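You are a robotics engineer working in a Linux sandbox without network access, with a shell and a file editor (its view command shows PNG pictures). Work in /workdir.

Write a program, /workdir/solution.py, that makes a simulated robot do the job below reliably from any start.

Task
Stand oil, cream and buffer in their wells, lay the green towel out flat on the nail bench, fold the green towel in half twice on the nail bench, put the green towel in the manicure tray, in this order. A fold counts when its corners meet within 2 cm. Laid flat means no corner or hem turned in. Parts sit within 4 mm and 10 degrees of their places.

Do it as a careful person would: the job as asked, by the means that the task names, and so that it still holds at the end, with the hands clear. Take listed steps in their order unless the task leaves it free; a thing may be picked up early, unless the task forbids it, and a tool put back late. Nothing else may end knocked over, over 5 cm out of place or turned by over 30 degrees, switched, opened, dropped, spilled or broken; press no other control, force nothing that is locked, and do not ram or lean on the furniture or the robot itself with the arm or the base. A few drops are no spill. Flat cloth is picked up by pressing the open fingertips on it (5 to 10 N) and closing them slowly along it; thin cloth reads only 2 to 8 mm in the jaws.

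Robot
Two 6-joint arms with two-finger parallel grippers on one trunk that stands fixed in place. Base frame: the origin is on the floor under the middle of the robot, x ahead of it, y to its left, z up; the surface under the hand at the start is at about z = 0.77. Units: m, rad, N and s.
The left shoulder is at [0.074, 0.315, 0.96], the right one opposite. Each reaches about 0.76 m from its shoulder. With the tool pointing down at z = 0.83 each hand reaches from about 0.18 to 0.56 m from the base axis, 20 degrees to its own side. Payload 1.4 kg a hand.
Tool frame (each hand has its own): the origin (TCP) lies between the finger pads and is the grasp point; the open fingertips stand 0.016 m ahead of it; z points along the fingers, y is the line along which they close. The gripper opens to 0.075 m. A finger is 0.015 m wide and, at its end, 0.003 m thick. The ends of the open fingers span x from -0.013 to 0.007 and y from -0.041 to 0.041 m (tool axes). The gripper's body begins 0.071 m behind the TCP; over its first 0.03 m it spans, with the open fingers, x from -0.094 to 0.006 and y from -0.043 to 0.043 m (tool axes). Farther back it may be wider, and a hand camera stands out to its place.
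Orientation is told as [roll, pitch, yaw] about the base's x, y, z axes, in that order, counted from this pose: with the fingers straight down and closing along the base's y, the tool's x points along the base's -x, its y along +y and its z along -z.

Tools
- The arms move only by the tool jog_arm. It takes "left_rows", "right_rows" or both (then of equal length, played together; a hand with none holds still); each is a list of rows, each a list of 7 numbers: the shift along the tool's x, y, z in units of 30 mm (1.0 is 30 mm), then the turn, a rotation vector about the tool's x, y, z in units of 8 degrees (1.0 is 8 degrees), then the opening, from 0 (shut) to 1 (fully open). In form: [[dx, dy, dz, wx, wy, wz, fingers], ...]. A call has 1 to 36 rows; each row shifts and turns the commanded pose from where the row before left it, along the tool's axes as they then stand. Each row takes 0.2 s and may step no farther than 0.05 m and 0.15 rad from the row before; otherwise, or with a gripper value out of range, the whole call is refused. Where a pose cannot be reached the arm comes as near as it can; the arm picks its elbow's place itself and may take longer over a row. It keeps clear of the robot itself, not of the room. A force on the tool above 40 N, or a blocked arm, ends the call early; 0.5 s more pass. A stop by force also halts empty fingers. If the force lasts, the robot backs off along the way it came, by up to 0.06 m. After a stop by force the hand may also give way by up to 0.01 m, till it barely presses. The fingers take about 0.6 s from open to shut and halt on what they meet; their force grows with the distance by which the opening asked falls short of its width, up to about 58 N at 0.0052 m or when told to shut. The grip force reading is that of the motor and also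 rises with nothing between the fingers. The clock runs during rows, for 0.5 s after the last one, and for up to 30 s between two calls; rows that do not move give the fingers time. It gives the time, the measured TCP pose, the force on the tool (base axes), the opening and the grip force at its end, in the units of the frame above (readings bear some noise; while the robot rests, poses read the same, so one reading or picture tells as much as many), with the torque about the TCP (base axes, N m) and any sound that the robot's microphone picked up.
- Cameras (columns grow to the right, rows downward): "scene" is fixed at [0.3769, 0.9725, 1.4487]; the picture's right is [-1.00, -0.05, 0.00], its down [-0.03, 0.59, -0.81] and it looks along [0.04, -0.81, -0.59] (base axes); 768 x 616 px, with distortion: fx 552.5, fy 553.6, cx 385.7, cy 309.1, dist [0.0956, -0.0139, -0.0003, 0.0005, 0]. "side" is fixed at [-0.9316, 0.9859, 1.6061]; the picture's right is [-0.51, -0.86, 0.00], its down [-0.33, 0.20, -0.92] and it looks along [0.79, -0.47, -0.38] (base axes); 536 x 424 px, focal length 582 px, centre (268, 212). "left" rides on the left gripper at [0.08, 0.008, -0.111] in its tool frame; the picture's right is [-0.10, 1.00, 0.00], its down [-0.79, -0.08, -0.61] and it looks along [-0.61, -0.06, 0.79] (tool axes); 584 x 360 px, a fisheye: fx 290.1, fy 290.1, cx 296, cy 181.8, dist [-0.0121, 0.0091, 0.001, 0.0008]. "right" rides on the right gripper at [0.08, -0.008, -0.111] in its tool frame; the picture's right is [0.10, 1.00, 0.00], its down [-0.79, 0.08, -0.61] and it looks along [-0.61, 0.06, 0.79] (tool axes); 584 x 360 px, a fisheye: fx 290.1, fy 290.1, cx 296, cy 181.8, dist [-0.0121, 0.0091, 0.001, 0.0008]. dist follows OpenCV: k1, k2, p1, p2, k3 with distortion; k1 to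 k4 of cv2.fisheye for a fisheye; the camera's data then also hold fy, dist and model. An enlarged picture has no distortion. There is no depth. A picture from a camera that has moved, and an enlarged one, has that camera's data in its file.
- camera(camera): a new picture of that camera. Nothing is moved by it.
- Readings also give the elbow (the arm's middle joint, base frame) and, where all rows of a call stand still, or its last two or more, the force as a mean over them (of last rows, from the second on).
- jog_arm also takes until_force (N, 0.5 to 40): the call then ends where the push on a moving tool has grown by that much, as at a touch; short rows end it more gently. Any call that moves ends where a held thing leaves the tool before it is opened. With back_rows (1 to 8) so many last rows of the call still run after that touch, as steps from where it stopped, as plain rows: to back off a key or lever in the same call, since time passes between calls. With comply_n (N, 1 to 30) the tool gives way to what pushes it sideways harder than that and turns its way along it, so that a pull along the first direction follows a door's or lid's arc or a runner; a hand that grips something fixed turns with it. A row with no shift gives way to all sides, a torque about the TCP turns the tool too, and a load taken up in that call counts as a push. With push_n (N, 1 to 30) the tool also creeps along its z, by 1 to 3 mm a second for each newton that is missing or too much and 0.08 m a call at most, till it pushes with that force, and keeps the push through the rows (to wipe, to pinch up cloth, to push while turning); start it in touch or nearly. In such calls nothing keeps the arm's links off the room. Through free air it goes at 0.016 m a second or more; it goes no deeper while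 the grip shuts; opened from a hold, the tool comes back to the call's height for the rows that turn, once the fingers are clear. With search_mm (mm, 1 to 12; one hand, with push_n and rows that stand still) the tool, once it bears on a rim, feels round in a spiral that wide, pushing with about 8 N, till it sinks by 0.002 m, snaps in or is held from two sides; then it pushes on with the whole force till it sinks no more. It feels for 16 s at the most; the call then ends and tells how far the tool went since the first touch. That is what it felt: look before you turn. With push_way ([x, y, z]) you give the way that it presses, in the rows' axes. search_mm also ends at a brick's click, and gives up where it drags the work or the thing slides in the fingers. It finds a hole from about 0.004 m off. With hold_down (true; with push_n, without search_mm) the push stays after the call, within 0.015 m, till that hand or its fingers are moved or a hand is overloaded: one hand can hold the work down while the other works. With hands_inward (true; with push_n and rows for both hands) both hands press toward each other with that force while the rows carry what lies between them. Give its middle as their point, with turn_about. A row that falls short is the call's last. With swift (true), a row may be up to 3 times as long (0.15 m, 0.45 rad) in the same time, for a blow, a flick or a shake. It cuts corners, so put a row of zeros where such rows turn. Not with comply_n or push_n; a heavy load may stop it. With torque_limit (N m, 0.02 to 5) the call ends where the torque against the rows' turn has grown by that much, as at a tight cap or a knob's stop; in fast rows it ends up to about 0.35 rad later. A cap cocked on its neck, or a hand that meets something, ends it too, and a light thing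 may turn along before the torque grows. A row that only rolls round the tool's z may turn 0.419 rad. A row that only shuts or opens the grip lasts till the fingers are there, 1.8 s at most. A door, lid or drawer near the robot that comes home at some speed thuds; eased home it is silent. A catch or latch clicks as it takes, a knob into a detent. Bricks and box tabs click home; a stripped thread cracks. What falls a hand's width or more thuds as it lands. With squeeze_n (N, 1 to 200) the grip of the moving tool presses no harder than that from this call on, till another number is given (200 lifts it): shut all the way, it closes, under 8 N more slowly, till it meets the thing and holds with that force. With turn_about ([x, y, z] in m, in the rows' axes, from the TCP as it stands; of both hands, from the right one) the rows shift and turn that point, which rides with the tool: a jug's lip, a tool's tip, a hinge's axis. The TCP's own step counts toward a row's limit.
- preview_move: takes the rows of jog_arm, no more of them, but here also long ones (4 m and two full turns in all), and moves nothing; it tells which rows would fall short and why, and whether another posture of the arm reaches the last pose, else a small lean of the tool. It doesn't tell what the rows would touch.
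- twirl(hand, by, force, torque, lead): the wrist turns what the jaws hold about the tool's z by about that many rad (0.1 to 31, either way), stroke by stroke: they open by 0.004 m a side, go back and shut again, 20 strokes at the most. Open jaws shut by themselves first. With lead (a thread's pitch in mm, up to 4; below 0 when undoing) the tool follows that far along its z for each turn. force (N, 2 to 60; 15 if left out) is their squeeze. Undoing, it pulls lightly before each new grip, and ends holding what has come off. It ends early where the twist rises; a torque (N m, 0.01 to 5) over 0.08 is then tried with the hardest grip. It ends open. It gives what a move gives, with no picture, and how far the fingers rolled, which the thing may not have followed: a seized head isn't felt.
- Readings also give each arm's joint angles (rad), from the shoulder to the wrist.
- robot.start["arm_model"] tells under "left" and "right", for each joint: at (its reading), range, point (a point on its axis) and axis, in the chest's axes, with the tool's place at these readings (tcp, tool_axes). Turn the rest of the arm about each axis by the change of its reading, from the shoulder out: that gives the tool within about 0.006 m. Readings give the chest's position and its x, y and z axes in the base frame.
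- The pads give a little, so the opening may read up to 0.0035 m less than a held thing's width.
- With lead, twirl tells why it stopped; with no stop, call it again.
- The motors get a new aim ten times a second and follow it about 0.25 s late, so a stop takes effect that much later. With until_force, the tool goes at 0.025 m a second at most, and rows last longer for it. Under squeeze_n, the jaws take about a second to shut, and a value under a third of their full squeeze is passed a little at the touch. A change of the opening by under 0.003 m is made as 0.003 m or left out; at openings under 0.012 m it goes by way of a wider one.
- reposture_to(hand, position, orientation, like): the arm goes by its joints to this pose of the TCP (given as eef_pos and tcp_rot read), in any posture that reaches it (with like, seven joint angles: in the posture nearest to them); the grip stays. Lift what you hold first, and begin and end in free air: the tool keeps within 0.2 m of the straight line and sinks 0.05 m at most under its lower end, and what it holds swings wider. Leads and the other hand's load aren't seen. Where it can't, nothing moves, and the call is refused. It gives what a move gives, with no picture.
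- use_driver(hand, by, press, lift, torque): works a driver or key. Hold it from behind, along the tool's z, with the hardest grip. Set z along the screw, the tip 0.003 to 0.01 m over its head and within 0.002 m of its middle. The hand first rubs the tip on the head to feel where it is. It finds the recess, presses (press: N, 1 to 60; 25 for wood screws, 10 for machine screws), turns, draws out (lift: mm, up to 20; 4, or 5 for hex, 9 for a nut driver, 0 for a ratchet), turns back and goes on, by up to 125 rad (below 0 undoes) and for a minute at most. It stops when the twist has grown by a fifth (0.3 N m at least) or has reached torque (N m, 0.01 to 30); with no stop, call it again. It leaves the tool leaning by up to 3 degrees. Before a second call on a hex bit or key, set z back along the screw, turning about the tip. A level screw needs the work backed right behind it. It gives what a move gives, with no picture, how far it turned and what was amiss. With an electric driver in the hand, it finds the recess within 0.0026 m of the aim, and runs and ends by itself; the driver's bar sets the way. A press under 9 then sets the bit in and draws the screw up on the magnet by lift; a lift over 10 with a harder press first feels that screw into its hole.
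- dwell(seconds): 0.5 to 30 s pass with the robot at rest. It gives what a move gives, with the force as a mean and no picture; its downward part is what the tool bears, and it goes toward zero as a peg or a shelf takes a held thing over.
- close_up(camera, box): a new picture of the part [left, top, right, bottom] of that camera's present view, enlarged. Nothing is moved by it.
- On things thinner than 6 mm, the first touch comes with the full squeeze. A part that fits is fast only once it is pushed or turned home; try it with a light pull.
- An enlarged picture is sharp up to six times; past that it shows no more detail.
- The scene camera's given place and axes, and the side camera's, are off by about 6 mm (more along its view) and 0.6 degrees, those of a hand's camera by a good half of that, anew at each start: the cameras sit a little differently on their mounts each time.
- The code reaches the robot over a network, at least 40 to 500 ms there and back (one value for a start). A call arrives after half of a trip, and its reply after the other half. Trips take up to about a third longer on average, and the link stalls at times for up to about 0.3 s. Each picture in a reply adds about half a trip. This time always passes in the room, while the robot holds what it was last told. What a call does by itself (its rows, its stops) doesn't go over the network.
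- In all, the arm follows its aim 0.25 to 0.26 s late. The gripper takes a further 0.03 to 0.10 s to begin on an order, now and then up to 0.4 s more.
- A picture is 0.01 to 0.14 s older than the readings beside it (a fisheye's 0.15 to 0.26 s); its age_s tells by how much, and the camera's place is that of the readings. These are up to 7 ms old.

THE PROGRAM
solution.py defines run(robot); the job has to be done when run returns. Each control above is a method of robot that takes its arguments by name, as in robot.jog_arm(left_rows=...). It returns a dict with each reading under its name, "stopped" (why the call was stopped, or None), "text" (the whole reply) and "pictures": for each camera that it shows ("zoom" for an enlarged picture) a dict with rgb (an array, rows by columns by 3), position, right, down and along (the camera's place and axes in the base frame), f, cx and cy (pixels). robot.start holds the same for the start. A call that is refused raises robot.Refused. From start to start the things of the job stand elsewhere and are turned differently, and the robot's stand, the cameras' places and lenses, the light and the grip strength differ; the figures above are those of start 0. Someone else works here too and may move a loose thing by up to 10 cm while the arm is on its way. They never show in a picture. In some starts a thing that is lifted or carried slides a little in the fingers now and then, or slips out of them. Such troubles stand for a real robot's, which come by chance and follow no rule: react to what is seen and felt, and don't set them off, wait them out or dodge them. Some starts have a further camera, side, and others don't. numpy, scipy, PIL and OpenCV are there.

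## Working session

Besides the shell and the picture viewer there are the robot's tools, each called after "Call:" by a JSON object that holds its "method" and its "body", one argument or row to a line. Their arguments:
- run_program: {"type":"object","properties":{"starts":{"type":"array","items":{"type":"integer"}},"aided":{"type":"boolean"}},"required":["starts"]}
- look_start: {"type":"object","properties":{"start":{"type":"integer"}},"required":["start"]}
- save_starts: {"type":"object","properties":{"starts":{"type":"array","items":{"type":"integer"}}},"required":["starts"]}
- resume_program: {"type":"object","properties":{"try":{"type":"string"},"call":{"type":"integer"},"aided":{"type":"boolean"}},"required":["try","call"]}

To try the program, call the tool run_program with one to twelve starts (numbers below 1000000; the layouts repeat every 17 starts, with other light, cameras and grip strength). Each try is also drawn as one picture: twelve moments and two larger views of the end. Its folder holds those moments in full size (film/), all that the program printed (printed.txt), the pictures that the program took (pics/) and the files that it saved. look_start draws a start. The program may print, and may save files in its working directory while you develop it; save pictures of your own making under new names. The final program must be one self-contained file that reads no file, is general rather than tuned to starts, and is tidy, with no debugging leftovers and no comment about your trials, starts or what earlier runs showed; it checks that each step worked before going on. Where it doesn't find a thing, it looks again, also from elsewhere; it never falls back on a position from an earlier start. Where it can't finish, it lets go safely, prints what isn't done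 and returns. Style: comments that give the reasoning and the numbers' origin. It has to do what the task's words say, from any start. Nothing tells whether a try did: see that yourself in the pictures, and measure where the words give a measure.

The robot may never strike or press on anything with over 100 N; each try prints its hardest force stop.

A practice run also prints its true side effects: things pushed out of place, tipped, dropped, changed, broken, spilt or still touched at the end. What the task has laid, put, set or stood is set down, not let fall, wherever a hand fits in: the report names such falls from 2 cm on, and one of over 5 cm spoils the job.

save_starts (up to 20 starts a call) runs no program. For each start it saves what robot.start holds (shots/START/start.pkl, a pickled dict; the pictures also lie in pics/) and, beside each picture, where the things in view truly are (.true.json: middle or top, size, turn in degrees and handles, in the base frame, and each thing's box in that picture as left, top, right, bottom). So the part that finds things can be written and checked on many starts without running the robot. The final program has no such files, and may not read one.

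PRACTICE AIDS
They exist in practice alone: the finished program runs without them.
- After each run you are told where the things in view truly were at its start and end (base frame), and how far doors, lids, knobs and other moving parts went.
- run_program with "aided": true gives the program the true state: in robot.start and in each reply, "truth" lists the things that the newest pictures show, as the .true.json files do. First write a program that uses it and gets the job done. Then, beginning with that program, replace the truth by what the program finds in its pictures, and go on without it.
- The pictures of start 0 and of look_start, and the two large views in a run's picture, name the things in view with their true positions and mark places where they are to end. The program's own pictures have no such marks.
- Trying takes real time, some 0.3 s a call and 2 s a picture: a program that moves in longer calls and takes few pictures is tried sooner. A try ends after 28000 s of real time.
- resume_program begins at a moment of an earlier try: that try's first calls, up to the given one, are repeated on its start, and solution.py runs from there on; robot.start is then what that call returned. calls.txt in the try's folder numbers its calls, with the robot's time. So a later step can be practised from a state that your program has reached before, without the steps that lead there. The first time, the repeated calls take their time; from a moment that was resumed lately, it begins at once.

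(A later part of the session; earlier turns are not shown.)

```bash
cd /workdir && cat src/c_rig.py src/d_view.py
```

```text
class Rig:
    """Both arms and the cameras, in true base coordinates."""

    ROW_TIME = 0.2

    def __init__(self, robot):
        self.robot = robot
        self.left, self.right = self.arms = [Arm(name, robot.start) for name in HANDS]
        self.scene_turn, self.scene_shift = np.zeros(3), np.zeros(3)
        self.scene_frame = View(robot.start["pictures"]["scene"])
        self.reply = robot.start

    def other(self, arm):
        return self.right if arm is self.left else self.left

    def take(self, reply):
        self.reply = reply
        for arm in self.arms:
            arm.read(reply)

    def play(self, commands, grips=None, **options):
        """Send joint commands, one per row. Returns None, or why the call ended early."""
        count = max(len(c) for c in commands.values())
        plan = {arm: [arm.command] + list(c) + [c[-1]] * (count - len(c)) for arm, c in commands.items()}
        rows = {arm: [] for arm in plan}
        ends = []
        for k in range(count):
            # A row may be 0.05 m and 0.15 rad long; both hands' rows are split alike to stay in step.
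            whole = [arm.row(qs[k], qs[k + 1], 0) for arm, qs in plan.items()]
            parts = int(max(max(np.linalg.norm(r[:3]) * 0.03 / 0.047, np.linalg.norm(r[3:6]) * 8 / 8.2)
                            for r in whole)) + 1
            for part in range(parts):
                ends.append({arm: qs[k] + (qs[k + 1] - qs[k]) * (part + 1) / parts for arm, qs in plan.items()})
                for arm, qs in plan.items():
                    grip = grips[arm][k] if grips and arm in grips else arm.grip
                    rows[arm].append(arm.row(qs[k] + (qs[k + 1] - qs[k]) * part / parts, ends[-1][arm], grip))
        for first in range(0, len(ends), 36):
            last = min(first + 36, len(ends))
            self.take(self.robot.jog_arm(**{arm.name + "_rows": r[first:last] for arm, r in rows.items()}, **options))
            short = [value for key, value in self.reply.items() if "out of reach" in key]
            for arm in plan:
                arm.command, arm.grip = ends[last - 1][arm], rows[arm][last - 1][6]
            if self.reply["stopped"] or short:
                # The robot has put the command back to about where the tool is.
                for arm in plan:
                    arm.command = arm.q + arm.SAG
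                log("stopped:", self.reply["stopped"] or short)
                return self.reply["stopped"] or short[0]
        return None

    def follow(self, paths, rest=1, free=True, **options):
        """Run paths of joint angles, one set per row, with the lead that cancels friction."""
        commands = {arm: arm.lead(list(path) + [path[-1]] * rest) for arm, path in paths.items()}
        before = {arm: arm.q for arm in paths}
        stopped = self.play(commands, **options)
        if free and not stopped:
            for arm, path in paths.items():
                # A joint that ended in a clear move rests one play behind its command. That tells where the
                # command really is, which stops and pushes change without saying by how much.
                step = path[-1] - ([before[arm]] + list(path))[max(len(path) - 3, 0)]
                likely = arm.q + arm.SAG + np.sign(step) * arm.PLAY
                arm.command = arm.command + 0.6 * (abs(step) > 0.02) * (likely - arm.command)
                arm.sides = np.clip((arm.command - arm.q - arm.SAG) / arm.PLAY, -1, 1)
        return stopped

    def move(self, goals, speed=0.2, joints=False, **options):
        """Move to a pose (position, axes), or through a list of poses, for each arm in goals, in step."""
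        goals = {arm: [arm.pose()] + (goal if isinstance(goal, list) else [goal]) for arm, goal in goals.items()}
        legs = max(len(g) for g in goals.values()) - 1
        goals = {arm: g + [g[-1]] * (legs + 1 - len(g)) for arm, g in goals.items()}
        lengths = [max(max(dist(g[k][0], g[k + 1][0]), 0.3 * np.linalg.norm(vec_of(g[k][1].T @ g[k + 1][1])))
                       for g in goals.values()) + 1e-6 for k in range(legs)]
        marks = np.r_[0, np.cumsum(lengths)]
        count = int(np.ceil(marks[-1] / (speed * self.ROW_TIME)))
        paths = {arm: [] for arm in goals}
        for s in np.interp(np.linspace(0, marks[-1], count + 1)[1:], marks, np.arange(legs + 1)):
            k = min(int(s), legs - 1)
            for arm, g in goals.items():
                (p0, R0), (p1, R1), t = g[k], g[k + 1], s - k
                if joints:
                    q = (1 - t) * arm.solve(p0, R0) + t * arm.solve(p1, R1)
                else:
                    q = arm.solve((1 - t) * np.asarray(p0) + t * np.asarray(p1), R0 @ rot_vec(t * vec_of(R0.T @ R1)))
                over = arm.trespass(q)
                if over > 0:
                    p, R = arm.pose(q)
                    q = arm.solve(p - [over, 0, 0], R)
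                paths[arm].append(q)
        for arm, path in paths.items():
            beyond = max(np.abs(arm.limited(q) - q).max() for q in path)
            if beyond > 0.06:
                raise Trouble("a pose is out of the %s arm's reach" % arm.name)
            paths[arm] = [arm.limited(q) for q in path]
        return self.follow(paths, **options)

    def settle(self, goals, within=0.002, tries=4):
        """Repeat small corrections until each tool is within this distance of its goal; a degree counts as 1 mm."""
        for _ in range(tries):
            off = {arm: (p, R) for arm, (p, R) in goals.items()
                   if max(dist(arm.pose()[0], p), 0.057 * np.linalg.norm(vec_of(arm.pose()[1].T @ R))) > within}
            if not off or self.move(off, speed=0.1):
                return

    def inch(self, arm, steps):
        """Urge some joints on by a few mrad and let the others rest. Joints stick and slip, so this has to be repeated."""
        sides = np.sign(steps)
        self.play({arm: [arm.command + 0.6 * arm.PLAY * (sides - arm.sides) + steps] * 2})
        arm.sides = sides

    def fingers(self, openings, rows=1, **options):
        """Set the fingers (1 is fully open) over so many rows, without moving."""
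        return self.play({arm: [arm.command] * rows for arm in openings},
                         {arm: np.linspace(arm.grip, to, rows + 1)[1:] for arm, to in openings.items()}, **options)

    def park(self, *arms):
        """Swing the arms out to the sides, behind the bench's front edge, where they hide nothing."""
        goals = {}
        for arm in arms or self.arms:
            goal = np.array([0.2, 0.53 * arm.side, 1.02]), aim(0.9 * arm.side, 0.25)
            if dist(arm.pose()[0], goal[0]) > 0.03:
                goals[arm] = goal
        if goals:
            self.travel(goals)

    def travel(self, goals, height=0.94, **options):
        """Go to far poses by way of a height that clears everything on the bench in front of the mirror."""
        paths = {}
        for arm, (p1, R1) in goals.items():
            p0, R0 = arm.pose()
            paths[arm] = [self.raised(arm, p0, R0, height), self.raised(arm, p1, R1, height), (p1, R1)]
        return self.move(paths, joints=True, speed=0.22, **options)

    @staticmethod
    def raised(arm, p, R, height):
        """The pose lifted to a height; leant outward and drawn in as far as the arm needs to get there."""
        if p[2] >= height:
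            return p, R
        out = at(unit((p - arm.chain.base)[:2]), 0)
        for more in np.linspace(0, 1, 21):
            for back in np.linspace(0, 0.1 * more, 3):
                pose = at(p, height) - back * out, rot_vec(more * np.cross(out, UP)) @ R
                if arm.room(*pose) > 0:
                    return pose
        return p, R

    def look(self, arm=None, at_points=None):
        """A picture from an arm's camera or the scene camera, enlarged to these points if some are given."""
        name = arm.name if arm else "scene"
        if at_points is None:
            picture = self.robot.camera(camera=name)["pictures"][name]
        else:
            frame = self.placed(self.scene_frame.copy(), None) if arm is None else self.hand_frame(arm)
            uv, size = frame.project(at_points), np.array(frame.rgb.shape[1::-1])
            low, high = np.clip(uv.min(0), 0, size - 60), np.clip(uv.max(0), 60, size)
            box = [int(low[0]), int(low[1]), int(high[0]), int(high[1])]
            picture = self.robot.close_up(camera=name, box=box)["pictures"]["zoom"]
        return self.placed(View(picture), arm)

    def hand_frame(self, arm):
        """The view that the arm's camera has now, without taking a picture."""
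        start = self.robot.start
        view = View(start["pictures"][arm.name])
        p, R = Arm(arm.name, start).reading
        view.p, view.R = arm.reading[0] + arm.reading[1] @ R.T @ (view.p - p), arm.reading[1] @ R.T @ view.R
        return self.placed(view, arm)

    def placed(self, view, arm):
        """Put a picture's camera where the calibration says it truly is."""
        view.arm = arm
        if arm is None:
            view.given = view.p, view.R
        else:
            p, R = arm.reading
            view.q, view.given = arm.q, (R.T @ (view.p - p), R.T @ view.R)
        view.p, view.R = self.camera_pose(view)
        view.hands = [(a.pose(), a.gap) for a in self.arms]
        return view

    def camera_pose(self, view):
        p, R = view.given
        if view.arm is None:
            return p + self.scene_shift, rot_vec(self.scene_turn) @ R
        tcp, axes = view.arm.pose(view.q)
        return tcp + axes @ (p + view.arm.mount_shift), axes @ rot_vec(view.arm.mount_turn) @ R


# ------------------------------------------------------------------------------------------- pictures

class View:
    """A picture with its camera: p is the camera's place, the columns of R are its right, down and along."""

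    def __init__(self, picture):
        self.picture, self.rgb = picture, picture["rgb"]
        self.p = np.array(picture["position"], float)
        self.R = Rotation.from_matrix(np.array([picture[k] for k in ("right", "down", "along")]).T).as_matrix()
        self.f = np.array([picture["f"], picture.get("fy", picture["f"])])
        self.c = np.array([picture["cx"], picture["cy"]])
        self.model, self.k = picture.get("model"), picture.get("dist")

    def copy(self):
        return View(self.picture)

    def pixels(self, c):
        """Pixels of points given in the camera's own axes."""
        k = self.k
        if self.model == "fisheye":
            r = np.hypot(c[..., 0], c[..., 1]) + 1e-12
            t = np.arctan2(r, c[..., 2])
            t2 = t * t
            xy = c[..., :2] * (t * (1 + t2 * (k[0] + t2 * (k[1] + t2 * (k[2] + t2 * k[3])))) / r)[..., None]
        else:
            xy = c[..., :2] / np.maximum(c[..., 2:], 1e-6)
            if self.model == "radial":
                x, y = xy[..., 0], xy[..., 1]
                r2 = np.minimum(x * x + y * y, 2.0)
                g = 1 + r2 * (k[0] + r2 * (k[1] + r2 * k[4]))
                xy = np.stack([x * g + 2 * k[2] * x * y + k[3] * (r2 + 2 * x * x),
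                               y * g + k[2] * (r2 + 2 * y * y) + 2 * k[3] * x * y], -1)
        return xy * self.f + self.c

    def project(self, points):
        return self.pixels((np.asarray(points, float) - self.p) @ self.R)

    def rays(self, uv):
        """Unit directions, in base axes, of the rays through pixels."""
        goal = (np.asarray(uv, float) - self.c) / self.f
        xy = goal.copy()
        for _ in range(8):
            if self.model == "fisheye":
                t = np.linalg.norm(xy, axis=-1, keepdims=True)
                c = np.concatenate([unit(xy) * np.sin(t), np.cos(t)], -1)
            else:
                c = np.concatenate([xy, np.ones_like(xy[..., :1])], -1)
            xy = xy + goal - (self.pixels(c) - self.c) / self.f
        return unit(c) @ self.R.T

    def on_level(self, uv, z):
        """Where the rays through pixels meet the level z."""
        d = self.rays(uv)
        return self.p + d * (z - self.p[2]) / d[..., 2:]

    def sees(self, points, border=0):
        uv, size = self.project(points), np.array(self.rgb.shape[1::-1])
        return np.all((uv >= border) & (uv <= size - 1 - border), axis=-1)

    def hidden(self, surely=False):
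        """The pixels that a hand may cover, or surely does, or that lie outside a fisheye's circle."""
        mask = np.zeros(self.rgb.shape[:2], np.uint8)
        for (p, R), gap in self.hands:
            for block in hand_blocks(gap):
                c = (p + block @ R.T - self.p) @ self.R
                if c[:, 2].min() > 0.01:
                    cv2.fillConvexPoly(mask, cv2.convexHull(np.clip(self.pixels(c), -5e3, 5e3).astype(np.int32)), 1)
        # The blocks are a few pixels off; what is as dark as the hand and close to them belongs to it too.
        grown = lambda image, size: cv2.dilate(image.astype(np.uint8), np.ones((size, size), np.uint8)) > 0
        red = blurred(self.rgb, 1.0)[..., 0]
        dark = (np.ptp(blurred(self.rgb, 1.0), axis=-1) < 0.25 * red + 4) & (red < 0.5 * np.percentile(red, 80))
        mask = grown(dark & grown(mask, 9), 3) if surely else grown(mask, 7) | grown(dark & grown(mask, 31), 7)
        if self.model == "fisheye":
            rows, columns = np.indices(mask.shape)
            mask |= np.hypot(columns - self.c[0], rows - self.c[1]) > self.f[0]
        return mask


def sample(image, uv, outside=0.0):
    """Bilinear values of an image at an array of pixels."""
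    uv = np.clip(uv, -1e4, 1e4).astype(np.float32)
    shape, count = uv.shape[:-1], uv[..., 0].size
    flat = np.concatenate([uv.reshape(-1, 2), np.zeros((-count % 1024, 2), np.float32)]).reshape(-1, 1024, 2)
    values = cv2.remap(image, flat, None, cv2.INTER_LINEAR, borderMode=cv2.BORDER_CONSTANT,
                       borderValue=(outside,) * 4)
    return values.reshape((-1,) + image.shape[2:])[:count].reshape(shape + image.shape[2:])


def blurred(image, sigma):
    return cv2.GaussianBlur(image.astype(np.float32), (0, 0), sigma)


class Plan:
    """A grid on a level, for maps as seen from above: rows run along x, columns along y."""

    def __init__(self, low, high, step):
        self.low, self.step = np.array(low, float), step
        self.xy = np.stack(np.meshgrid(np.arange(low[0], high[0], step), np.arange(low[1], high[1], step),
                                       indexing="ij"), -1)
        self.shape = self.xy.shape[:2]

    def points(self, z):
        return np.concatenate([self.xy, np.full(self.shape + (1,), z)], -1)

    def draw(self, view, image, z, outside=0.0):
        return sample(image, view.project(self.points(z)), outside)

    def place(self, cells):
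        """Base x, y of cells given as (row, column)."""
        return self.low + np.asarray(cells, float) * self.step

    def value(self, image, xy, outside=0.0):
        return sample(image.astype(np.float32), ((np.asarray(xy)[..., :2] - self.low) / self.step)[..., ::-1], outside)
```

```bash
cd /workdir && cat src/g_items.py
```

```text
# ------------------------------------------------------------------------------------ oil, cream and buffer

def tint(view, colours):
    """An image that is above zero on these colours. Thresholds lie halfway to the tray's nearest other colour."""
    r, g, b = np.moveaxis(blurred(view.rgb, 0.8) + 8, -1, 0)
    images = {"pink": lambda: np.minimum((r - g) / (r + g) - 0.08, 1.5 * (b - g) / (b + g) + 0.02),
              "teal": lambda: 0.6 * (np.minimum(b, g) - r) / (np.minimum(b, g) + r) - 0.12,
              "amber": lambda: np.minimum((r - g) / (r + g) - 0.24, (g - b) / (g + b) - 0.1),
              "white": lambda: np.minimum((b - r) / (b + r) + 0.14, 0.12 - abs(r - g) / (r + g))}
    image = np.max([images[colour]() for colour in colours.split()], 0)
    return np.where(view.hidden(surely=True), np.nan, 2 * np.clip(image, -0.3, 0.3)).astype(np.float32)


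def prism(radius, low, high, sides=32):
    angles = (np.arange(sides) + 0.5) * 2 * np.pi / sides
    return np.array([at(radius * way(a), z) for a in angles for z in (low, high)])


def outline(view, points):
    """Places 2 mm apart on the outline of a convex shape, and the way into the shape at each, in the picture."""
    uv = view.project(points)
    hull = cv2.convexHull(uv.astype(np.float32), returnPoints=False)[:, 0]
    places, inward = [], []
    for i, j in zip(hull, np.roll(hull, -1)):
        count = max(int(dist(points[i], points[j]) / 0.002), 1)
        places.extend(points[i] + ((np.arange(count) + 0.5) / count)[:, None] * (points[j] - points[i]))
        inward.extend([way(heading(uv[j] - uv[i]) + np.pi / 2)] * count)
    return np.array(places), np.array(inward)


class Item:
    """A thing that goes into a well. Its parts are convex shapes of known colours, measured in enlarged pictures."""

    def __init__(self, name, width, height, hold, parts, square=False):
        self.name, self.width, self.height, self.parts, self.square = name, width, height, parts, square
        self.hold = hold    # height of the TCP over the foot: the fingertips stay 5 mm or more above the well's rim
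        self.foot, self.yaw = None, 0.0

    def solid(self):
        if self.square:
            return Solid(self.foot, self.foot[2] + self.height, [self.width / 2] * 2, self.yaw)
        return Solid(self.foot, self.foot[2] + self.height, radius=self.width / 2)

    def search(self, view, tray, bench):
        """The foot at which the parts cover most of their colours: in the tray, or on the bench round it."""
        xy = Plan((bench.edge, tray.p[1] - 0.26), (bench.edge + 0.32, tray.p[1] + 0.26), 0.004).xy.reshape(-1, 2)
        feet = np.c_[xy, tray.level(xy)][np.isfinite(tray.level(xy))]
        cover = 1.0
        for colours, shape in self.parts:
            # The colour has to fill the outline, and must end at it; a thing in front only weakens the first test.
            middle, image = shape.mean(0), tint(view, colours)
            spokes = outline(view, tray.p + shape)[0][::3] - tray.p - middle
            core, inside, outside = (
                np.clip(np.nan_to_num(sample(image, view.project(feet[:, None] + middle + points), np.nan)) * 10, 0, 1).mean(1)
                for points in (spokes / 2, spokes - 0.002 * unit(spokes), spokes + 0.004 * unit(spokes)))
            cover = cover * np.maximum(core / 2 + inside - 1.5 * outside, 0.05)
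        return feet[np.argmax(cover)]

    def fit(self, views, foot, axes, loose=False, sunk=0.0):
        """Move the shape till its outline fits the pictures. Returns its foot, its axes and the share that fits.

        It stays upright on its level unless it is loose, as in the fingers; so much of it may be sunk in a well.
        """
        pairs = [(k, view, tint(view, colours), np.maximum(shape, [-1, -1, sunk]))
                 for k, view in enumerate(views) for colours, shape in self.parts]
        # How far it may be off in shift and turn. Blur and shade also swell each outline a little, and shift it up,
        # down and in depth; sideways they act alike on both edges, so that direction is the one to trust.
        sizes = np.r_[0.01, 0.01, 0.004 * loose, [0.01 * loose] * 2, 0.3 * self.square,
                      [0.0007 * loose, 0.002 * loose] * len(views), [0.0002] * len(pairs)]
        x = np.zeros(len(sizes))
        placed = lambda x: (foot + (x * sizes)[:3], rot_vec((x * sizes)[3:6]) @ axes)
        for reach in (6, 4, 2, 1.2):    # mm
            p, R = placed(x)
            matches = []
            for k, view, image, shape in pairs:
                pixel = 1000 * dist(view.p, p) / view.f[0]
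                places, inward = outline(view, p + shape @ R.T)
                edge, weight = match_edges(image, view.project(places), inward, max(reach / pixel, 2))
                matches.append((k, view, (places - p) @ R, edge, inward * pixel, weight))
            weights, scale = np.concatenate([match[-1] for match in matches]), 0.25 * reach + 0.1

            def misses(x):
                (p, R), (shifts, swells) = placed(x), np.split((x * sizes)[6:], [2 * len(views)])
                return np.concatenate([
                    np.sum((view.project(p + shifts[2 * k] * UP + shifts[2 * k + 1] * unit(p - view.p) + own @ R.T) - edge)
                           * inward, 1) - 1000 * swell for (k, view, own, edge, inward, _), swell in zip(matches, swells)])

            robust = lambda r: np.sign(r) * scale * np.sqrt(np.log1p((r / scale) ** 2))
            x = least_squares(lambda x: np.r_[weights * robust(misses(x)), x], x, max_nfev=15).x
        self.swell = (x * sizes)[6:]  #DEV
        return placed(x) + (np.mean((weights > 0.3) & (abs(misses(x)) < 0.8)),)

    def locate(self, view, tray, bench, near=None):
        """Find the item standing upright in a picture, near a place or anywhere. Returns whether it was found."""
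        guesses = [(near, 0.0)] if near is not None else [(self.search(view, tray, bench), 0.0),
                                                          (tray.well(self.name), Tray.DEPTH)]
        yaws = self.yaw + np.radians([0, 30, 60] if self.square else [0])
        foot, axes, share = max((self.fit([view], foot, rot_z(yaw), sunk=sunk) for foot, sunk in guesses for yaw in yaws),
                                key=lambda fit: fit[2])
        self.share = share  #DEV
        if share > 0.3:
            self.foot, self.yaw = foot, heading(axes[:, 0])
        return share > 0.3


def items():
    return [Item("oil", 0.030, 0.082, 0.038, [("amber white", prism(0.015, 0.001, 0.047)),
                                              ("white", prism(0.0063, 0.066, 0.08, 12))]),
            Item("cream", 0.047, 0.046, 0.037, [("teal", prism(0.0228, 0.035, 0.0457)),
                                                ("white teal", prism(0.023, 0.0015, 0.0455))]),
            Item("buffer", 0.025, 0.090, 0.05, [("pink", prism(0.0172, 0.0003, 0.0897, 4))], square=True)]


class Stander:
    """Stands the items in their wells, with the left hand."""

    SPARE = 0.024   # how much wider than an item the fingers are opened

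    def __init__(self, rig, tray, bench):
        self.rig, self.arm, self.tray, self.bench, self.items = rig, rig.left, tray, bench, items()

    def seated(self, item):
        return item.foot is not None and dist(item.foot, self.tray.well(item.name)) < 0.004

    def survey(self):
        """Find the tray and the items: with the scene camera, and what that misses with the hand's."""
        self.tray, view = track_tray(self.rig, self.tray)
        missing = [item for item in self.items if not item.locate(view, self.tray, self.bench)]
        log('survey', [(i.name, round(i.share, 2), off_item(i)) for i in self.items])
        for dy, yaw in ((0.0, 0.0), (-0.1, 0.7), (0.1, -0.5)):
            if missing:
                self.rig.travel({self.arm: self.arm.view_of(self.tray.p[:2] + [-0.03, dy], yaw)}, rest=2)
                view = self.look(self.arm)
                missing = [item for item in missing if not item.locate(view, self.tray, self.bench)]
                log('survey by hand', [(i.name, round(i.share, 2), off_item(i)) for i in self.items])
        for item in missing:
            item.foot = None

    def look(self, arm, at_points=None):
        """A picture whose camera is placed by the tray's edges in it, which is finer than the arm's readings."""
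        view = self.rig.look(arm, at_points)
        fitted = copy.copy(view)
        count = search_camera(fitted, self.tray, 0.02 if arm else 0.004, 0.004)[0]
        log('  look', arm and arm.name, count, mm(view.on_level(fitted.project(self.tray.p), Tray.TOP) - self.tray.p))
        return fitted if count >= 40 else view

    @staticmethod
    def pose(item, foot, yaw, lean, back=0.0):
        """The tool's pose on an item, or drawn back from it along a line from which the camera sees all of it."""
        return foot + item.hold * UP - back * aim(yaw, lean / 2)[:, 2], aim(yaw, lean)

    def plan(self, item):
        """The lean, the yaws for taking and setting, and the lift, that keep the hand clearest of the other items."""
        arm, well = self.arm, self.tray.well(item.name)
        others = [other.solid() for other in self.items if other is not item and other.foot is not None]
        options = []
        for lean in np.radians(np.arange(0, 46, 5)):
            ends = []
            for foot, faces in ((item.foot, item.yaw), (well, self.tray.yaw)):
                yaws = wrap(faces + np.arange(4) * np.pi / 2) if item.square else np.radians(np.arange(-70, 71, 10))
                found = []
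                for yaw in yaws:
                    poses = [self.pose(item, foot, yaw, lean, back) for back in (0, 0.03, 0.09)]
                    if min(arm.room(*pose) for pose in poses) > 0.02:
                        clear = min(clearance(hand_points(*pose, item.width + self.SPARE), others) for pose in poses)
                        # More than 18 mm of room gains nothing; then the straighter wrist wins.
                        found.append((min(clear, 0.018) - 0.004 * abs(wrap(yaw - arm.outward(foot))), yaw))
                ends.append(max(found, default=(-1.0, 0.0)))
            options.append((min(ends)[0] + 0.2 * max(ends)[0] - 0.006 * lean, lean, ends[0][1], ends[1][1]))
        score, lean, take, put = max(options)
        if score < 0:
            raise Lost("the hand has no room round the %s" % item.name)
        # Carried low, a thing that slips has not far to fall.
        for lift in Tray.DEPTH + np.array([0.008, 0.02, 0.035, 0.05, 0.07, 0.09]):
            stops = [(item.foot + t * (well - item.foot) + lift * UP, take + t * (put - take)) for t in np.linspace(0, 1, 12)]
            points = [np.vstack([hand_points(*self.pose(item, foot, yaw, lean), item.width), foot + prism(0.6 * item.width, 0, 0)])
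                      for foot, yaw in stops[1:-1]]
            if clearance(np.vstack(points), others) > 0.01:
                break
        log('plan', item.name, 'score', mm(score), np.round(np.degrees([lean, take, put])), 'lift', mm(lift))
        return lean, take, put, lift

    def hold_at(self, foot, axes):
        """Note where the item in the fingers is, in the tool's axes."""
        p, R = self.arm.pose()
        self.held = R.T @ (foot - p), R.T @ axes

    def held_place(self):
        p, R = self.arm.pose()
        return p + R @ self.held[0], R @ self.held[1]

    def holding(self, foot, yaw):
        """The tool's pose that brings the held item upright to this place."""
        R = rot_z(yaw) @ self.held[1].T
        return foot - R @ self.held[0], R

    def stand(self, item):
        """One attempt at bringing an item from where it stands into its well."""
        rig, arm = self.rig, self.arm
        lean, take, put, lift = self.plan(item)
        foot, well = item.foot, self.tray.well(item.name)
        pose = lambda back=0.0: {arm: self.pose(item, foot, take, lean, back)}
        arm.grip = min((item.width + self.SPARE) / 0.075, 1.0)
        rig.travel(pose(0.09), rest=2)
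        # Someone may have moved it while the arm was on its way.
        if not any(item.locate(rig.look(*eye), self.tray, self.bench, foot) and dist(item.foot, foot) < 0.006
                   for eye in ((arm,), (None, self.tray.box(0.07, 0.1)))):
            raise Lost("the %s is not where it was" % item.name)
        log(' again', round(item.share, 2), mm(item.foot - foot), off_item(item))
        rig.move(pose(0.02), speed=0.12)
        rig.settle(pose(), 0.002)
        rig.fingers({arm: 0.0}, squeeze_n=40)
        try:
            # The fingers centre the item between them; across them it stays where it stood.
            p, R = arm.pose()
            self.hold_at(foot + R[:, 1] * np.dot(p - item.hold * UP - foot, R[:, 1]), rot_z(take))
            self.taken = self.held[1]
            self.check(item)
            self.check(item, rig.move({arm: [self.holding(foot + lift * UP, take), self.holding(well + lift * UP, put)]}, speed=0.1))
            if not self.insert(item, put):
                # On the rim it would topple, so it goes back to where it stood.
                rig.move({arm: [self.holding(well + lift * UP, put), self.holding(foot + lift * UP, take),
                                self.holding(foot, take)]}, speed=0.1)
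        finally:
            rig.fingers({arm: min((item.width + self.SPARE) / 0.075, 1.0)}, rows=3, squeeze_n=200)
            p, R = arm.pose()
            rig.move({arm: (p - 0.09 * aim(arm.yaw(), lean / 2)[:, 2], R)}, speed=0.1)

    def check(self, item, stopped=None):
        if abs(self.arm.gap - item.width) > 0.006:
            raise Lost("the %s is not in the fingers" % item.name)

    def sight(self, item):
        """See where the held item is: the hand's camera fixes it across the fingers, the scene camera along them."""
        views = [self.look(self.arm), self.look(None, self.tray.box(0.01, 0.06))]
        foot, axes, share = item.fit(views, self.held_place()[0], self.arm.pose()[1] @ self.taken, loose=True)
        log(' sight', round(share, 2), 'moved', mm(foot - self.held_place()[0]), np.round(np.degrees(vec_of(axes @ self.held_place()[1].T)), 1), 'at', mm(foot - self.tray.well(item.name)), 'true', true_foot(item) is not None and mm(true_foot(item) - foot), 'swell', mm(item.swell), keep_sight(item, views, *self.held_place(), self.tray))
        if share > 0.15:
            self.hold_at(foot, axes)

    def line_up(self, goal):
        """Bring the held foot just above a place, on the arc by which the shoulder alone would lower it there."""
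        arm = self.arm
        for _ in range(14):
            foot, J = self.held_place()[0], arm.chain.jacobian(arm.q + arm.offset)[:, :3]
            levers = J[:3] + np.cross(J[3:].T, foot - arm.pose()[0]).T
            steps = np.linalg.solve(levers, goal - foot)
            # Turret and elbow set where the arc meets the rim's level; the shoulder only keeps 4 mm above it.
            across = np.linalg.norm(levers - np.outer(levers[:, 1], levers[2] / levers[2, 1]), axis=0)
            steps[1] += 0.004 / levers[2, 1]
            far = abs(steps) * [across[0], abs(levers[2, 1]), across[2]] > [0.0003, 0.002, 0.0004]
            if not far.any():
                break
            self.rig.inch(arm, np.r_[far * (0.5 * steps + 0.15 * arm.PLAY[:3] * np.sign(steps)), 0, 0, 0])
        log('  lined', _, mm(steps * [across[0], abs(levers[2, 1]), across[2]]))

    def insert(self, item, yaw):
        """Lower the held item into its well, which leaves it less than a millimetre all round."""
        rig, arm, well = self.rig, self.arm, self.tray.well(item.name)
        depth = lambda: Tray.TOP - self.held_place()[0][2]
        # Should it land on the rim, it is lifted and tried a millimetre aside. Sliding would drag the tray along.
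        for attempt, aside in enumerate([(0, 0), (0, 0), (1, 0), (-1, 0), (0, 0), (0, 1), (0, -1), (2, 0), (-2, 0)]):
            if attempt in (0, 1, 4):
                self.sight(item)
            if attempt == 0 or np.linalg.norm(vec_of(self.held_place()[1] @ rot_z(-yaw))) > 0.035:
                rig.settle({arm: self.holding(well + (Tray.DEPTH + 0.006) * UP, yaw)}, 0.0012, 3)
            self.line_up(well + at(0.001 * np.array(aside), Tray.DEPTH - 0.0005))
            stalls = 0
            while depth() < 0.004 and stalls < 2:
                before = depth()
                self.check(item, rig.inch(arm, np.array([0, 0.011, 0, 0, 0, 0])))
                stalls += (1 if before > -0.002 else 0.5) * (depth() < before + 0.001)
            log(' probe', aside, mm(self.held_place()[0] - well), np.round(np.degrees(vec_of(self.held_place()[1] @ rot_z(-yaw))), 1), arm.force)
            p, R = arm.pose()
            if depth() > 0.004:
                rig.move({arm: (p - (Tray.DEPTH - depth()) * UP, R)}, speed=0.03, free=False)
                log(' bottom', mm(self.held_place()[0] - well), arm.force)
                if depth() > 0.008:
                    return True
            rig.move({arm: (at(p, p[2] + depth() + 0.006), R)}, speed=0.05)
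        return False

    def run(self):
        self.survey()
        for item in self.items:
            for _ in range(5):
                if self.seated(item):
                    break
                try:
                    if item.foot is not None:
                        self.stand(item)
                except Lost as lost:
                    log('lost:', lost)
                self.survey()
            if not self.seated(item):
                raise Trouble("the %s does not stand in its well" % item.name)
```

```bash
cd /workdir && cat src/e_tray.py src/f_cal.py src/g_bench.py
```

```text
# ----------------------------------------------------------------------------------------------- tray

class Tray:
    """The manicure tray: its place, and the edges of its top face, measured in enlarged pictures.

    Its own x runs along the row of wells, its y from the open part to the wells; z = 0 is the top face.
    """

    TOP, FLOOR = BENCH_Z + 0.022, BENCH_Z + 0.006
    DEPTH = TOP - FLOOR
    HALF = np.array([0.136, 0.138])
    OPEN_MIDDLE, OPEN_HALF = np.array([0.0, -0.030]), np.array([0.130, 0.102])
    WELLS = {"oil": (-0.085, 0.105), "cream": (0.0, 0.105), "buffer": (0.085, 0.105)}
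    WELL_HALF = {"oil": 0.0157, "cream": 0.0237, "buffer": 0.0132}

    def __init__(self, xy, yaw):
        self.p, self.yaw = at(xy, self.TOP), yaw
        self.R = rot_z(yaw)

    def to_base(self, own):
        own = np.asarray(own, float)
        return self.p + (at(own, 0) if own.shape == (2,) else own) @ self.R.T

    def to_own(self, xy):
        return (np.asarray(xy)[..., :2] - self.p[:2]) @ self.R[:2, :2]

    def box(self, margin, height=0.0):
        return self.to_base([[sx * (self.HALF[0] + margin), sy * (self.HALF[1] + margin), z]
                             for sx in (-1, 1) for sy in (-1, 1) for z in (0, height)])

    def well(self, name):
        return at(self.to_base(self.WELLS[name]), self.FLOOR)

    def level(self, xy):
        """The height at which a thing would stand at these places: NaN on the rims, where nothing can."""
        own = self.to_own(xy)
        block = (abs(own[:, 0]) < self.HALF[0]) & (abs(own[:, 1] - 0.105) < 0.025)
        return np.select([np.all(abs(own - self.OPEN_MIDDLE) < self.OPEN_HALF - 0.008, 1), block,
                          np.any(abs(own) > self.HALF + 0.008, 1)], [self.FLOOR, self.TOP, BENCH_Z], np.nan)

    def solids(self):
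        """The three rims and the block with the wells."""
        (x, y), back = self.HALF, self.OPEN_MIDDLE[1] + self.OPEN_HALF[1]
        parts = [((x - 0.003, 0), (0.003, y)), ((0.003 - x, 0), (0.003, y)), ((0, 0.003 - y), (x, 0.003)),
                 ((0, (back + y) / 2), (x, (y - back) / 2))]
        return [Solid(self.to_base(middle), self.TOP, half, self.yaw) for middle, half in parts]

    @classmethod
    def edges(cls):
        """Points on the top face's edges, and at each the direction into the face."""
        points, inward = [], []

        def rectangle(middle, half, sign, step):
            for axis, end in itertools.product((0, 1), (-1, 1)):
                normal = np.eye(2)[axis] * end
                for s in np.arange(-half[1 - axis] + step, half[1 - axis] - step / 2, step):
                    points.append(np.asarray(middle) + normal * half[axis] + np.eye(2)[1 - axis] * s)
                    inward.append(sign * normal)

        rectangle((0, 0), cls.HALF, -1, 0.005)
        rectangle(cls.OPEN_MIDDLE, cls.OPEN_HALF, 1, 0.005)
        rectangle(cls.WELLS["buffer"], [cls.WELL_HALF["buffer"]] * 2, 1, 0.002)
        for name in ("oil", "cream"):
            for angle in np.arange(0, 2 * np.pi, 0.002 / cls.WELL_HALF[name]):
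                points.append(cls.WELLS[name] + cls.WELL_HALF[name] * way(angle))
                inward.append(way(angle))
        return tuple(np.c_[np.array(a), np.zeros(len(a))] for a in (points, inward))


TRAY_EDGE, TRAY_INWARD = Tray.edges()


def paleness(view, sigma):
    """High on the tray's top face, which is brighter than its walls and less red than the bench; NaN off wood."""
    r, g, b = np.moveaxis(blurred(view.rgb, sigma) + 8, -1, 0)
    wood = (r > 1.04 * b) & (g > 0.98 * b) & (r > 0.95 * g) & (r > 50)
    return np.where(wood, 2 * np.log(g) - np.log(r), np.nan).astype(np.float32)


def edge_support(inside, outside):
    """How well pairs of samples on the two sides of the model's edges agree with it, from 0 to 1."""
    return np.nansum(np.clip(inside - outside, -0.15, 0.25), -1) / (0.25 * inside.shape[-1])


def search_tray(view):
    """The best place for the tray anywhere on the bench, to about 2 mm and 1 degree, and its support."""
    plan = Plan((0.1, -0.5), (0.95, 0.85), 0.002)
    image = plan.draw(view, paleness(view, 0.7), Tray.TOP, np.nan)
    # For each of 16 directions, a map of the step that an edge facing that way would have here.
    cells = np.stack(np.indices(plan.shape)[::-1], -1).astype(float)
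    steps = [np.nan_to_num(np.clip(sample(image, cells + 1.3 * way(a)[::-1], np.nan)
                                   - sample(image, cells - 1.6 * way(a)[::-1], np.nan), -0.15, 0.25))
             for a in np.arange(16) * np.pi / 8]
    reach = 100
    rows, columns = plan.shape[0] - 2 * reach, plan.shape[1] - 2 * reach
    best = (-1.0, None)
    for yaw in np.radians(np.arange(0, 360, 2)):
        R = rot_z(yaw)
        total = np.zeros((rows, columns), np.float32)
        for point, inward in zip(TRAY_EDGE[::3] @ R.T, TRAY_INWARD[::3] @ R.T):
            i, j = np.round(point[:2] / plan.step).astype(int) + reach
            total += steps[int(round(heading(inward) / (np.pi / 8))) % 16][i:i + rows, j:j + columns]
        cell = np.unravel_index(np.argmax(total), total.shape)
        if total[cell] > best[0]:
            best = total[cell], Tray(plan.place(np.add(cell, reach)), yaw)
    return best[1], best[0] / (0.25 * len(TRAY_EDGE[::3]))


def match_edges(image, uv, normal, reach):
    """Near each pixel, the place where the image rises most along its normal, and a weight for that rise."""
    offsets = np.arange(-reach - 1, reach + 1.01, 0.25)
    profile = sample(image, uv[:, None] + offsets[None, :, None] * normal[:, None], np.nan)
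    rise, offsets = np.nan_to_num(profile[:, 8:] - profile[:, :-8]), offsets[4:-4]
    peak = np.zeros(rise.shape, bool)
    peak[:, 1:-1] = (rise[:, 1:-1] >= rise[:, :-2]) & (rise[:, 1:-1] > rise[:, 2:])
    best = np.argmax(peak * np.minimum(rise, 0.3) * np.exp(-0.5 * (offsets / reach) ** 2), 1)
    strength = (peak * rise)[np.arange(len(uv)), best] * np.isfinite(profile).all(1)
    return uv + offsets[best][:, None] * normal, np.minimum(strength / 0.15, 1) * (strength > 0.04)


def fit_camera(view, tray, reaches=(5, 3, 2, 2), turn=0.05, shift=0.02):
    """Move the camera till the tray's edges fit the picture, starting this far off at the most.

    Returns how many edge points fit, and the information matrix of the camera's turn and shift (base axes).
    """
    image = paleness(view, 0.8)
    points, inward = tray.to_base(TRAY_EDGE), TRAY_INWARD @ tray.R.T
    for reach in reaches:
        uv = view.project(points)
        normal = unit(view.project(points + 1e-4 * np.cross(inward, UP)) - uv)[:, ::-1] * [1, -1]
        normal *= np.sign(np.sum(normal * (view.project(points + 1e-4 * inward) - uv), 1))[:, None]
        uv, weight = match_edges(image, uv, normal, reach)

        def misses(x):
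            seen = view.pixels((points - view.p - x[3:]) @ (rot_vec(x[:3]) @ view.R))
            return np.r_[weight * np.sum((seen - uv) * normal, 1), 0.3 * x[:3] / turn, 0.3 * x[3:] / shift]

        fit = least_squares(misses, np.zeros(6), loss="cauchy", f_scale=0.15 * reach + 0.1,
                            x_scale=[1, 1, 1, 0.3, 0.3, 0.3], max_nfev=12)
        view.R, view.p = rot_vec(fit.x[:3]) @ view.R, view.p + fit.x[3:]
    good = (weight > 0) & (abs(fit.fun[:-6]) < 0.6 * weight)
    # Neighbouring points share their errors, so each counts as 1 px rather than the 0.3 px it scatters.
    return int(good.sum()), fit.jac[:-6].T @ fit.jac[:-6]


def search_camera(view, tray, turn, shift):
    """Fit a hand camera whose pose is still off by up to this turn and shift, from several first guesses."""
    image = paleness(view, 1.5)
    pairs = [tray.to_base(TRAY_EDGE[::3] + d * TRAY_INWARD[::3]) for d in (0.0025, -0.003)]
    pivot = tray.p - view.p
    rng = np.random.default_rng(0)
    # A guess turns the view (which slides the picture) and swings the camera round the tray (which warps it).
    step = 0.003 / np.linalg.norm(pivot)
    grid = step * np.arange(-round(turn / step), round(turn / step) + 1)
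    turns = rot_vec(np.array([[a, b, 0] for a in grid for b in grid]) @ view.R.T)
    guesses = []
    for k in range(24):
        swing = rot_vec(rng.normal(size=3) * turn / 3 * (k > 0))
        p = tray.p - swing @ pivot + unit(pivot) * rng.normal() * shift / 3 * (k > 0)
        axes = turns @ swing @ view.R
        support = edge_support(*[sample(image, view.pixels((points - p) @ axes), np.nan) for points in pairs])
        guesses.append((support.max(), p, axes[np.argmax(support)]))
    fits = []
    for _, view.p, view.R in sorted(guesses, key=lambda g: -g[0])[:4]:
        fits.append(fit_camera(view, tray) + (view.p, view.R))
    count, information, view.p, view.R = max(fits, key=lambda f: f[0])
    return count, information


# ---------------------------------------------------------------------------------------- calibration

class Calibration:
    """Brings both arms and the scene camera into one frame, from what each camera sees of the tray."""

    # Expected sizes (rad, m). Arm: six joint offsets, shift, then turn and shift of the camera on its mount.
    ARM = [0.006, 0.008, 0.014, 0.04, 0.03, 0.03] + [0.012, 0.008, 0.005] + [0.006] * 3 + [0.003] * 3
    SCENE = [0.012] * 3 + [0.008] * 3
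    TRAY = [0.1, 0.1, 0.1]

    def __init__(self, rig, tray):
        self.rig, self.first, self.tray = rig, tray, tray
        self.sizes = np.array(self.ARM * 2 + self.SCENE + self.TRAY)
        self.x = np.zeros(len(self.sizes))
        self.seen = []

    def apply(self, x):
        for arm, part in zip(self.rig.arms, (x[:15], x[15:30])):
            arm.offset, arm.shift, arm.mount_turn, arm.mount_shift = np.split(part, [6, 9, 12])
        self.rig.scene_turn, self.rig.scene_shift = x[30:33], x[33:36]
        self.tray = Tray(self.first.p[:2] + x[36:38], self.first.yaw + x[38])

    def look(self, arm, turn, shift):
        """Take a picture, from a camera that is off by so much at the most, and use it if it fits the others."""
        view = self.rig.look(arm, None if arm else self.tray.box(0.02, 0.09))
        count, information = search_camera(view, self.tray, turn, shift)
        # What the joint model leaves unexplained from pose to pose: about 0.15 degrees and 0.7 mm.
        spread = np.linalg.inv(information + 1e-3 * np.eye(6)) + np.diag([0.0025] * 3 + [0.0007] * 3) ** 2
        self.seen.append((view, self.tray, view.p, view.R, np.linalg.cholesky(np.linalg.inv(spread)).T))
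        fit = least_squares(lambda u: np.r_[self.misses(u * self.sizes).ravel(), u], self.x / self.sizes, max_nfev=8)
        # Sound pictures miss the joint fit by up to 4 of their standard deviations, wrong matches by 8 or more.
        worst = np.linalg.norm(self.misses(fit.x * self.sizes), axis=1).max()
        log(" cal", arm and arm.name, count, "worst %.1f" % worst)
        good = count >= 50 and worst < 5.5
        if good:
            self.x = fit.x * self.sizes
        else:
            self.seen.pop()
        self.apply(self.x)
        return good

    def misses(self, x):
        self.apply(x)
        parts = []
        for view, tray, p_seen, R_seen, weight in self.seen:
            p, R = self.rig.camera_pose(view)
            back = tray.R @ self.tray.R.T
            parts.append(weight @ np.r_[vec_of(back @ R @ R_seen.T), tray.p + back @ (p - self.tray.p) - p_seen])
        return np.array(parts)


def find_tray(rig):
    """The tray and the picture it was found in: the scene camera's, or failing that the left hand's."""
    for arm in (None, rig.left, None):
        if arm:
            rig.travel({arm: (np.array([0.3, 0.3, 1.02]), aim(0.0, 0.3))}, rest=2)
        else:
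            rig.park()
        view = rig.look(arm)
        tray, support = search_tray(view)
        log("tray", mm(tray.p), round(np.degrees(tray.yaw)), "support %.2f" % support)
        if support > 0.2:
            return tray, view
    raise Trouble("the manicure tray is not in sight")


def track_tray(rig, tray):
    """The tray as it stands now, and an enlarged picture of it and its surroundings from the scene camera."""
    for _ in range(3):
        rig.park()
        view = rig.look(None, tray.box(0.07, 0.1))
        given = copy.copy(view)
        count, _ = search_camera(view, tray, 0.012, 0.01)
        ends = given.on_level(view.project(tray.to_base([[-0.1, 0, 0], [0.1, 0, 0]])), Tray.TOP)
        now = Tray(ends.mean(0), heading(ends[1] - ends[0]))
        log(' tray', count, mm(now.p - tray.p), round(np.degrees(wrap(now.yaw - tray.yaw)), 2))
        if count >= 50 and np.abs(now.box(0) - tray.box(0)).max() < 0.002:
            return tray, view
        tray = now if count >= 50 else find_tray(rig)[0]
    raise Trouble("the manicure tray cannot be made out")


def calibrate(rig):
    """Calibrate arms and cameras on the tray. Returns the tray and the pictures taken on the way."""
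    # Each hand looks from three sides, so that the errors of its joints can be told apart; further places stand
    # by for pictures that do not fit. Given as x and y from the tray's middle, height, yaw and lean.
    stations = {rig.left: [(-0.04, 0.0, 0.97, 0, 12), (-0.04, -0.07, 0.96, 45, 15), (-0.08, -0.28, 0.95, 5, 15),
                           (-0.06, 0.04, 0.99, -25, 15), (-0.07, -0.14, 0.98, 25, 15)],
                rig.right: [(-0.03, -0.2, 0.96, 50, 15), (0.0, -0.22, 0.93, 15, 30), (-0.08, -0.3, 0.95, 75, 10),
                            (-0.06, -0.17, 0.98, 35, 20), (-0.05, -0.26, 0.97, 60, 20)]}
    for _ in range(3):
        tray, first = find_tray(rig)
        calibration, views = Calibration(rig, tray), [first]
        for arm in rig.arms:
            arm.fence = tray.p[:2] + [0.158, -0.25]     # until the mirror is seen: all that lies behind the tray
        rig.park()
        calibration.look(None, 0.015, 0.01)
        for arm, places in stations.items():
            fitted = 0
            for dx, dy, z, yaw, least in places:
                p, yaw = at(tray.p[:2] + [dx, dy], z), np.radians(yaw)
                lean = arm.least_lean(p, yaw, np.radians(least), np.radians(least + 40))
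                if fitted < 3 and lean is not None:
                    rig.travel({arm: (p, aim(yaw, lean))}, rest=2)
                    fitted += calibration.look(arm, *((0.06, 0.012) if fitted else (0.2, 0.03)))
            rig.park(arm)
        # The tray is the gauge, so it must have stood still: the scene camera has to agree with itself.
        views += [seen[0] for seen in calibration.seen]
        if calibration.look(None, 0.015, 0.01) and all(sum(v.arm is arm for v in views) >= 2 for arm in rig.arms):
            for view in views:
                view.p, view.R = rig.camera_pose(view)
            return calibration.tray, views
    raise Trouble("the cameras cannot be calibrated on the tray")


class Bench:
    """The free stretch of bench to the right of the tray.

    A place on it is given as u from the front edge, v to the left of its middle and h above it.
    """

    def __init__(self, views, tray):
        plan = Plan(tray.p[:2] - [0.3, 0.9], tray.p[:2] + [0.3, 0.1], 0.002)
        xs, ys = plan.xy[:, 0, 0], plan.xy[0, :, 1]
        tray_side = tray.box(0)[:, 1].min()
        beside = (ys < tray_side - 0.02) & (ys > tray_side - 0.3)
        # The bench is a warmer colour than the floor and all that stands on it. Each camera has its own cast,
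        # so warmth is counted in units of what that camera sees beside the tray.
        maps = []
        for view in views:
            r, _, b = np.moveaxis(blurred(view.rgb, 1.0), -1, 0)
            warmth = plan.draw(view, np.where(view.hidden(), np.float32("nan"), (r - b) / (r + b + 20)), BENCH_Z, np.nan)
            patch = warmth[abs(xs - tray.p[0] - 0.03) < 0.13][:, beside]
            if np.isfinite(patch).mean() > 0.1:
                maps.append(warmth / np.nanmedian(patch))
        maps = np.array(maps)
        rise = np.nansum(np.clip(maps[:, 3:] - maps[:, :-3], -0.3, 0.3)[:, :, beside], axis=(0, 2))
        self.edge = xs[np.argmax(rise * (xs[3:] < tray.p[0] - 0.1))] + 1.5 * plan.step
        # A tall thing hides bench from some cameras only, so a spot is bare if any of them sees it bare.
        bare = np.nan_to_num(maps).max(0) > 0.72
        taken = lambda near, far: bare[(xs > self.edge + near) & (xs < self.edge + far)].mean(0) < 0.4
        right = ys[taken(0.26, 0.32) & (ys < tray_side - 0.1)].max(initial=ys[0])
        self.middle = min((right + tray_side) / 2, right + 0.24)
        # The blurriest picture sets each border, about 1 cm inside the mirror's foot.
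        self.mirror_end = ys[taken(0.335, 0.385) & (ys > self.middle)].min(initial=ys[-1]) - 0.02
        # The dust extractor is 75 mm high, and its knob reaches to 0.22 m from the edge.
        self.extractor = Solid([self.edge + 0.33, right - 0.15], BENCH_Z + 0.075, (0.11, 0.153))

    def place(self, u, v, h=0.0):
        return np.array([self.edge + u, self.middle + v, BENCH_Z + h])
```

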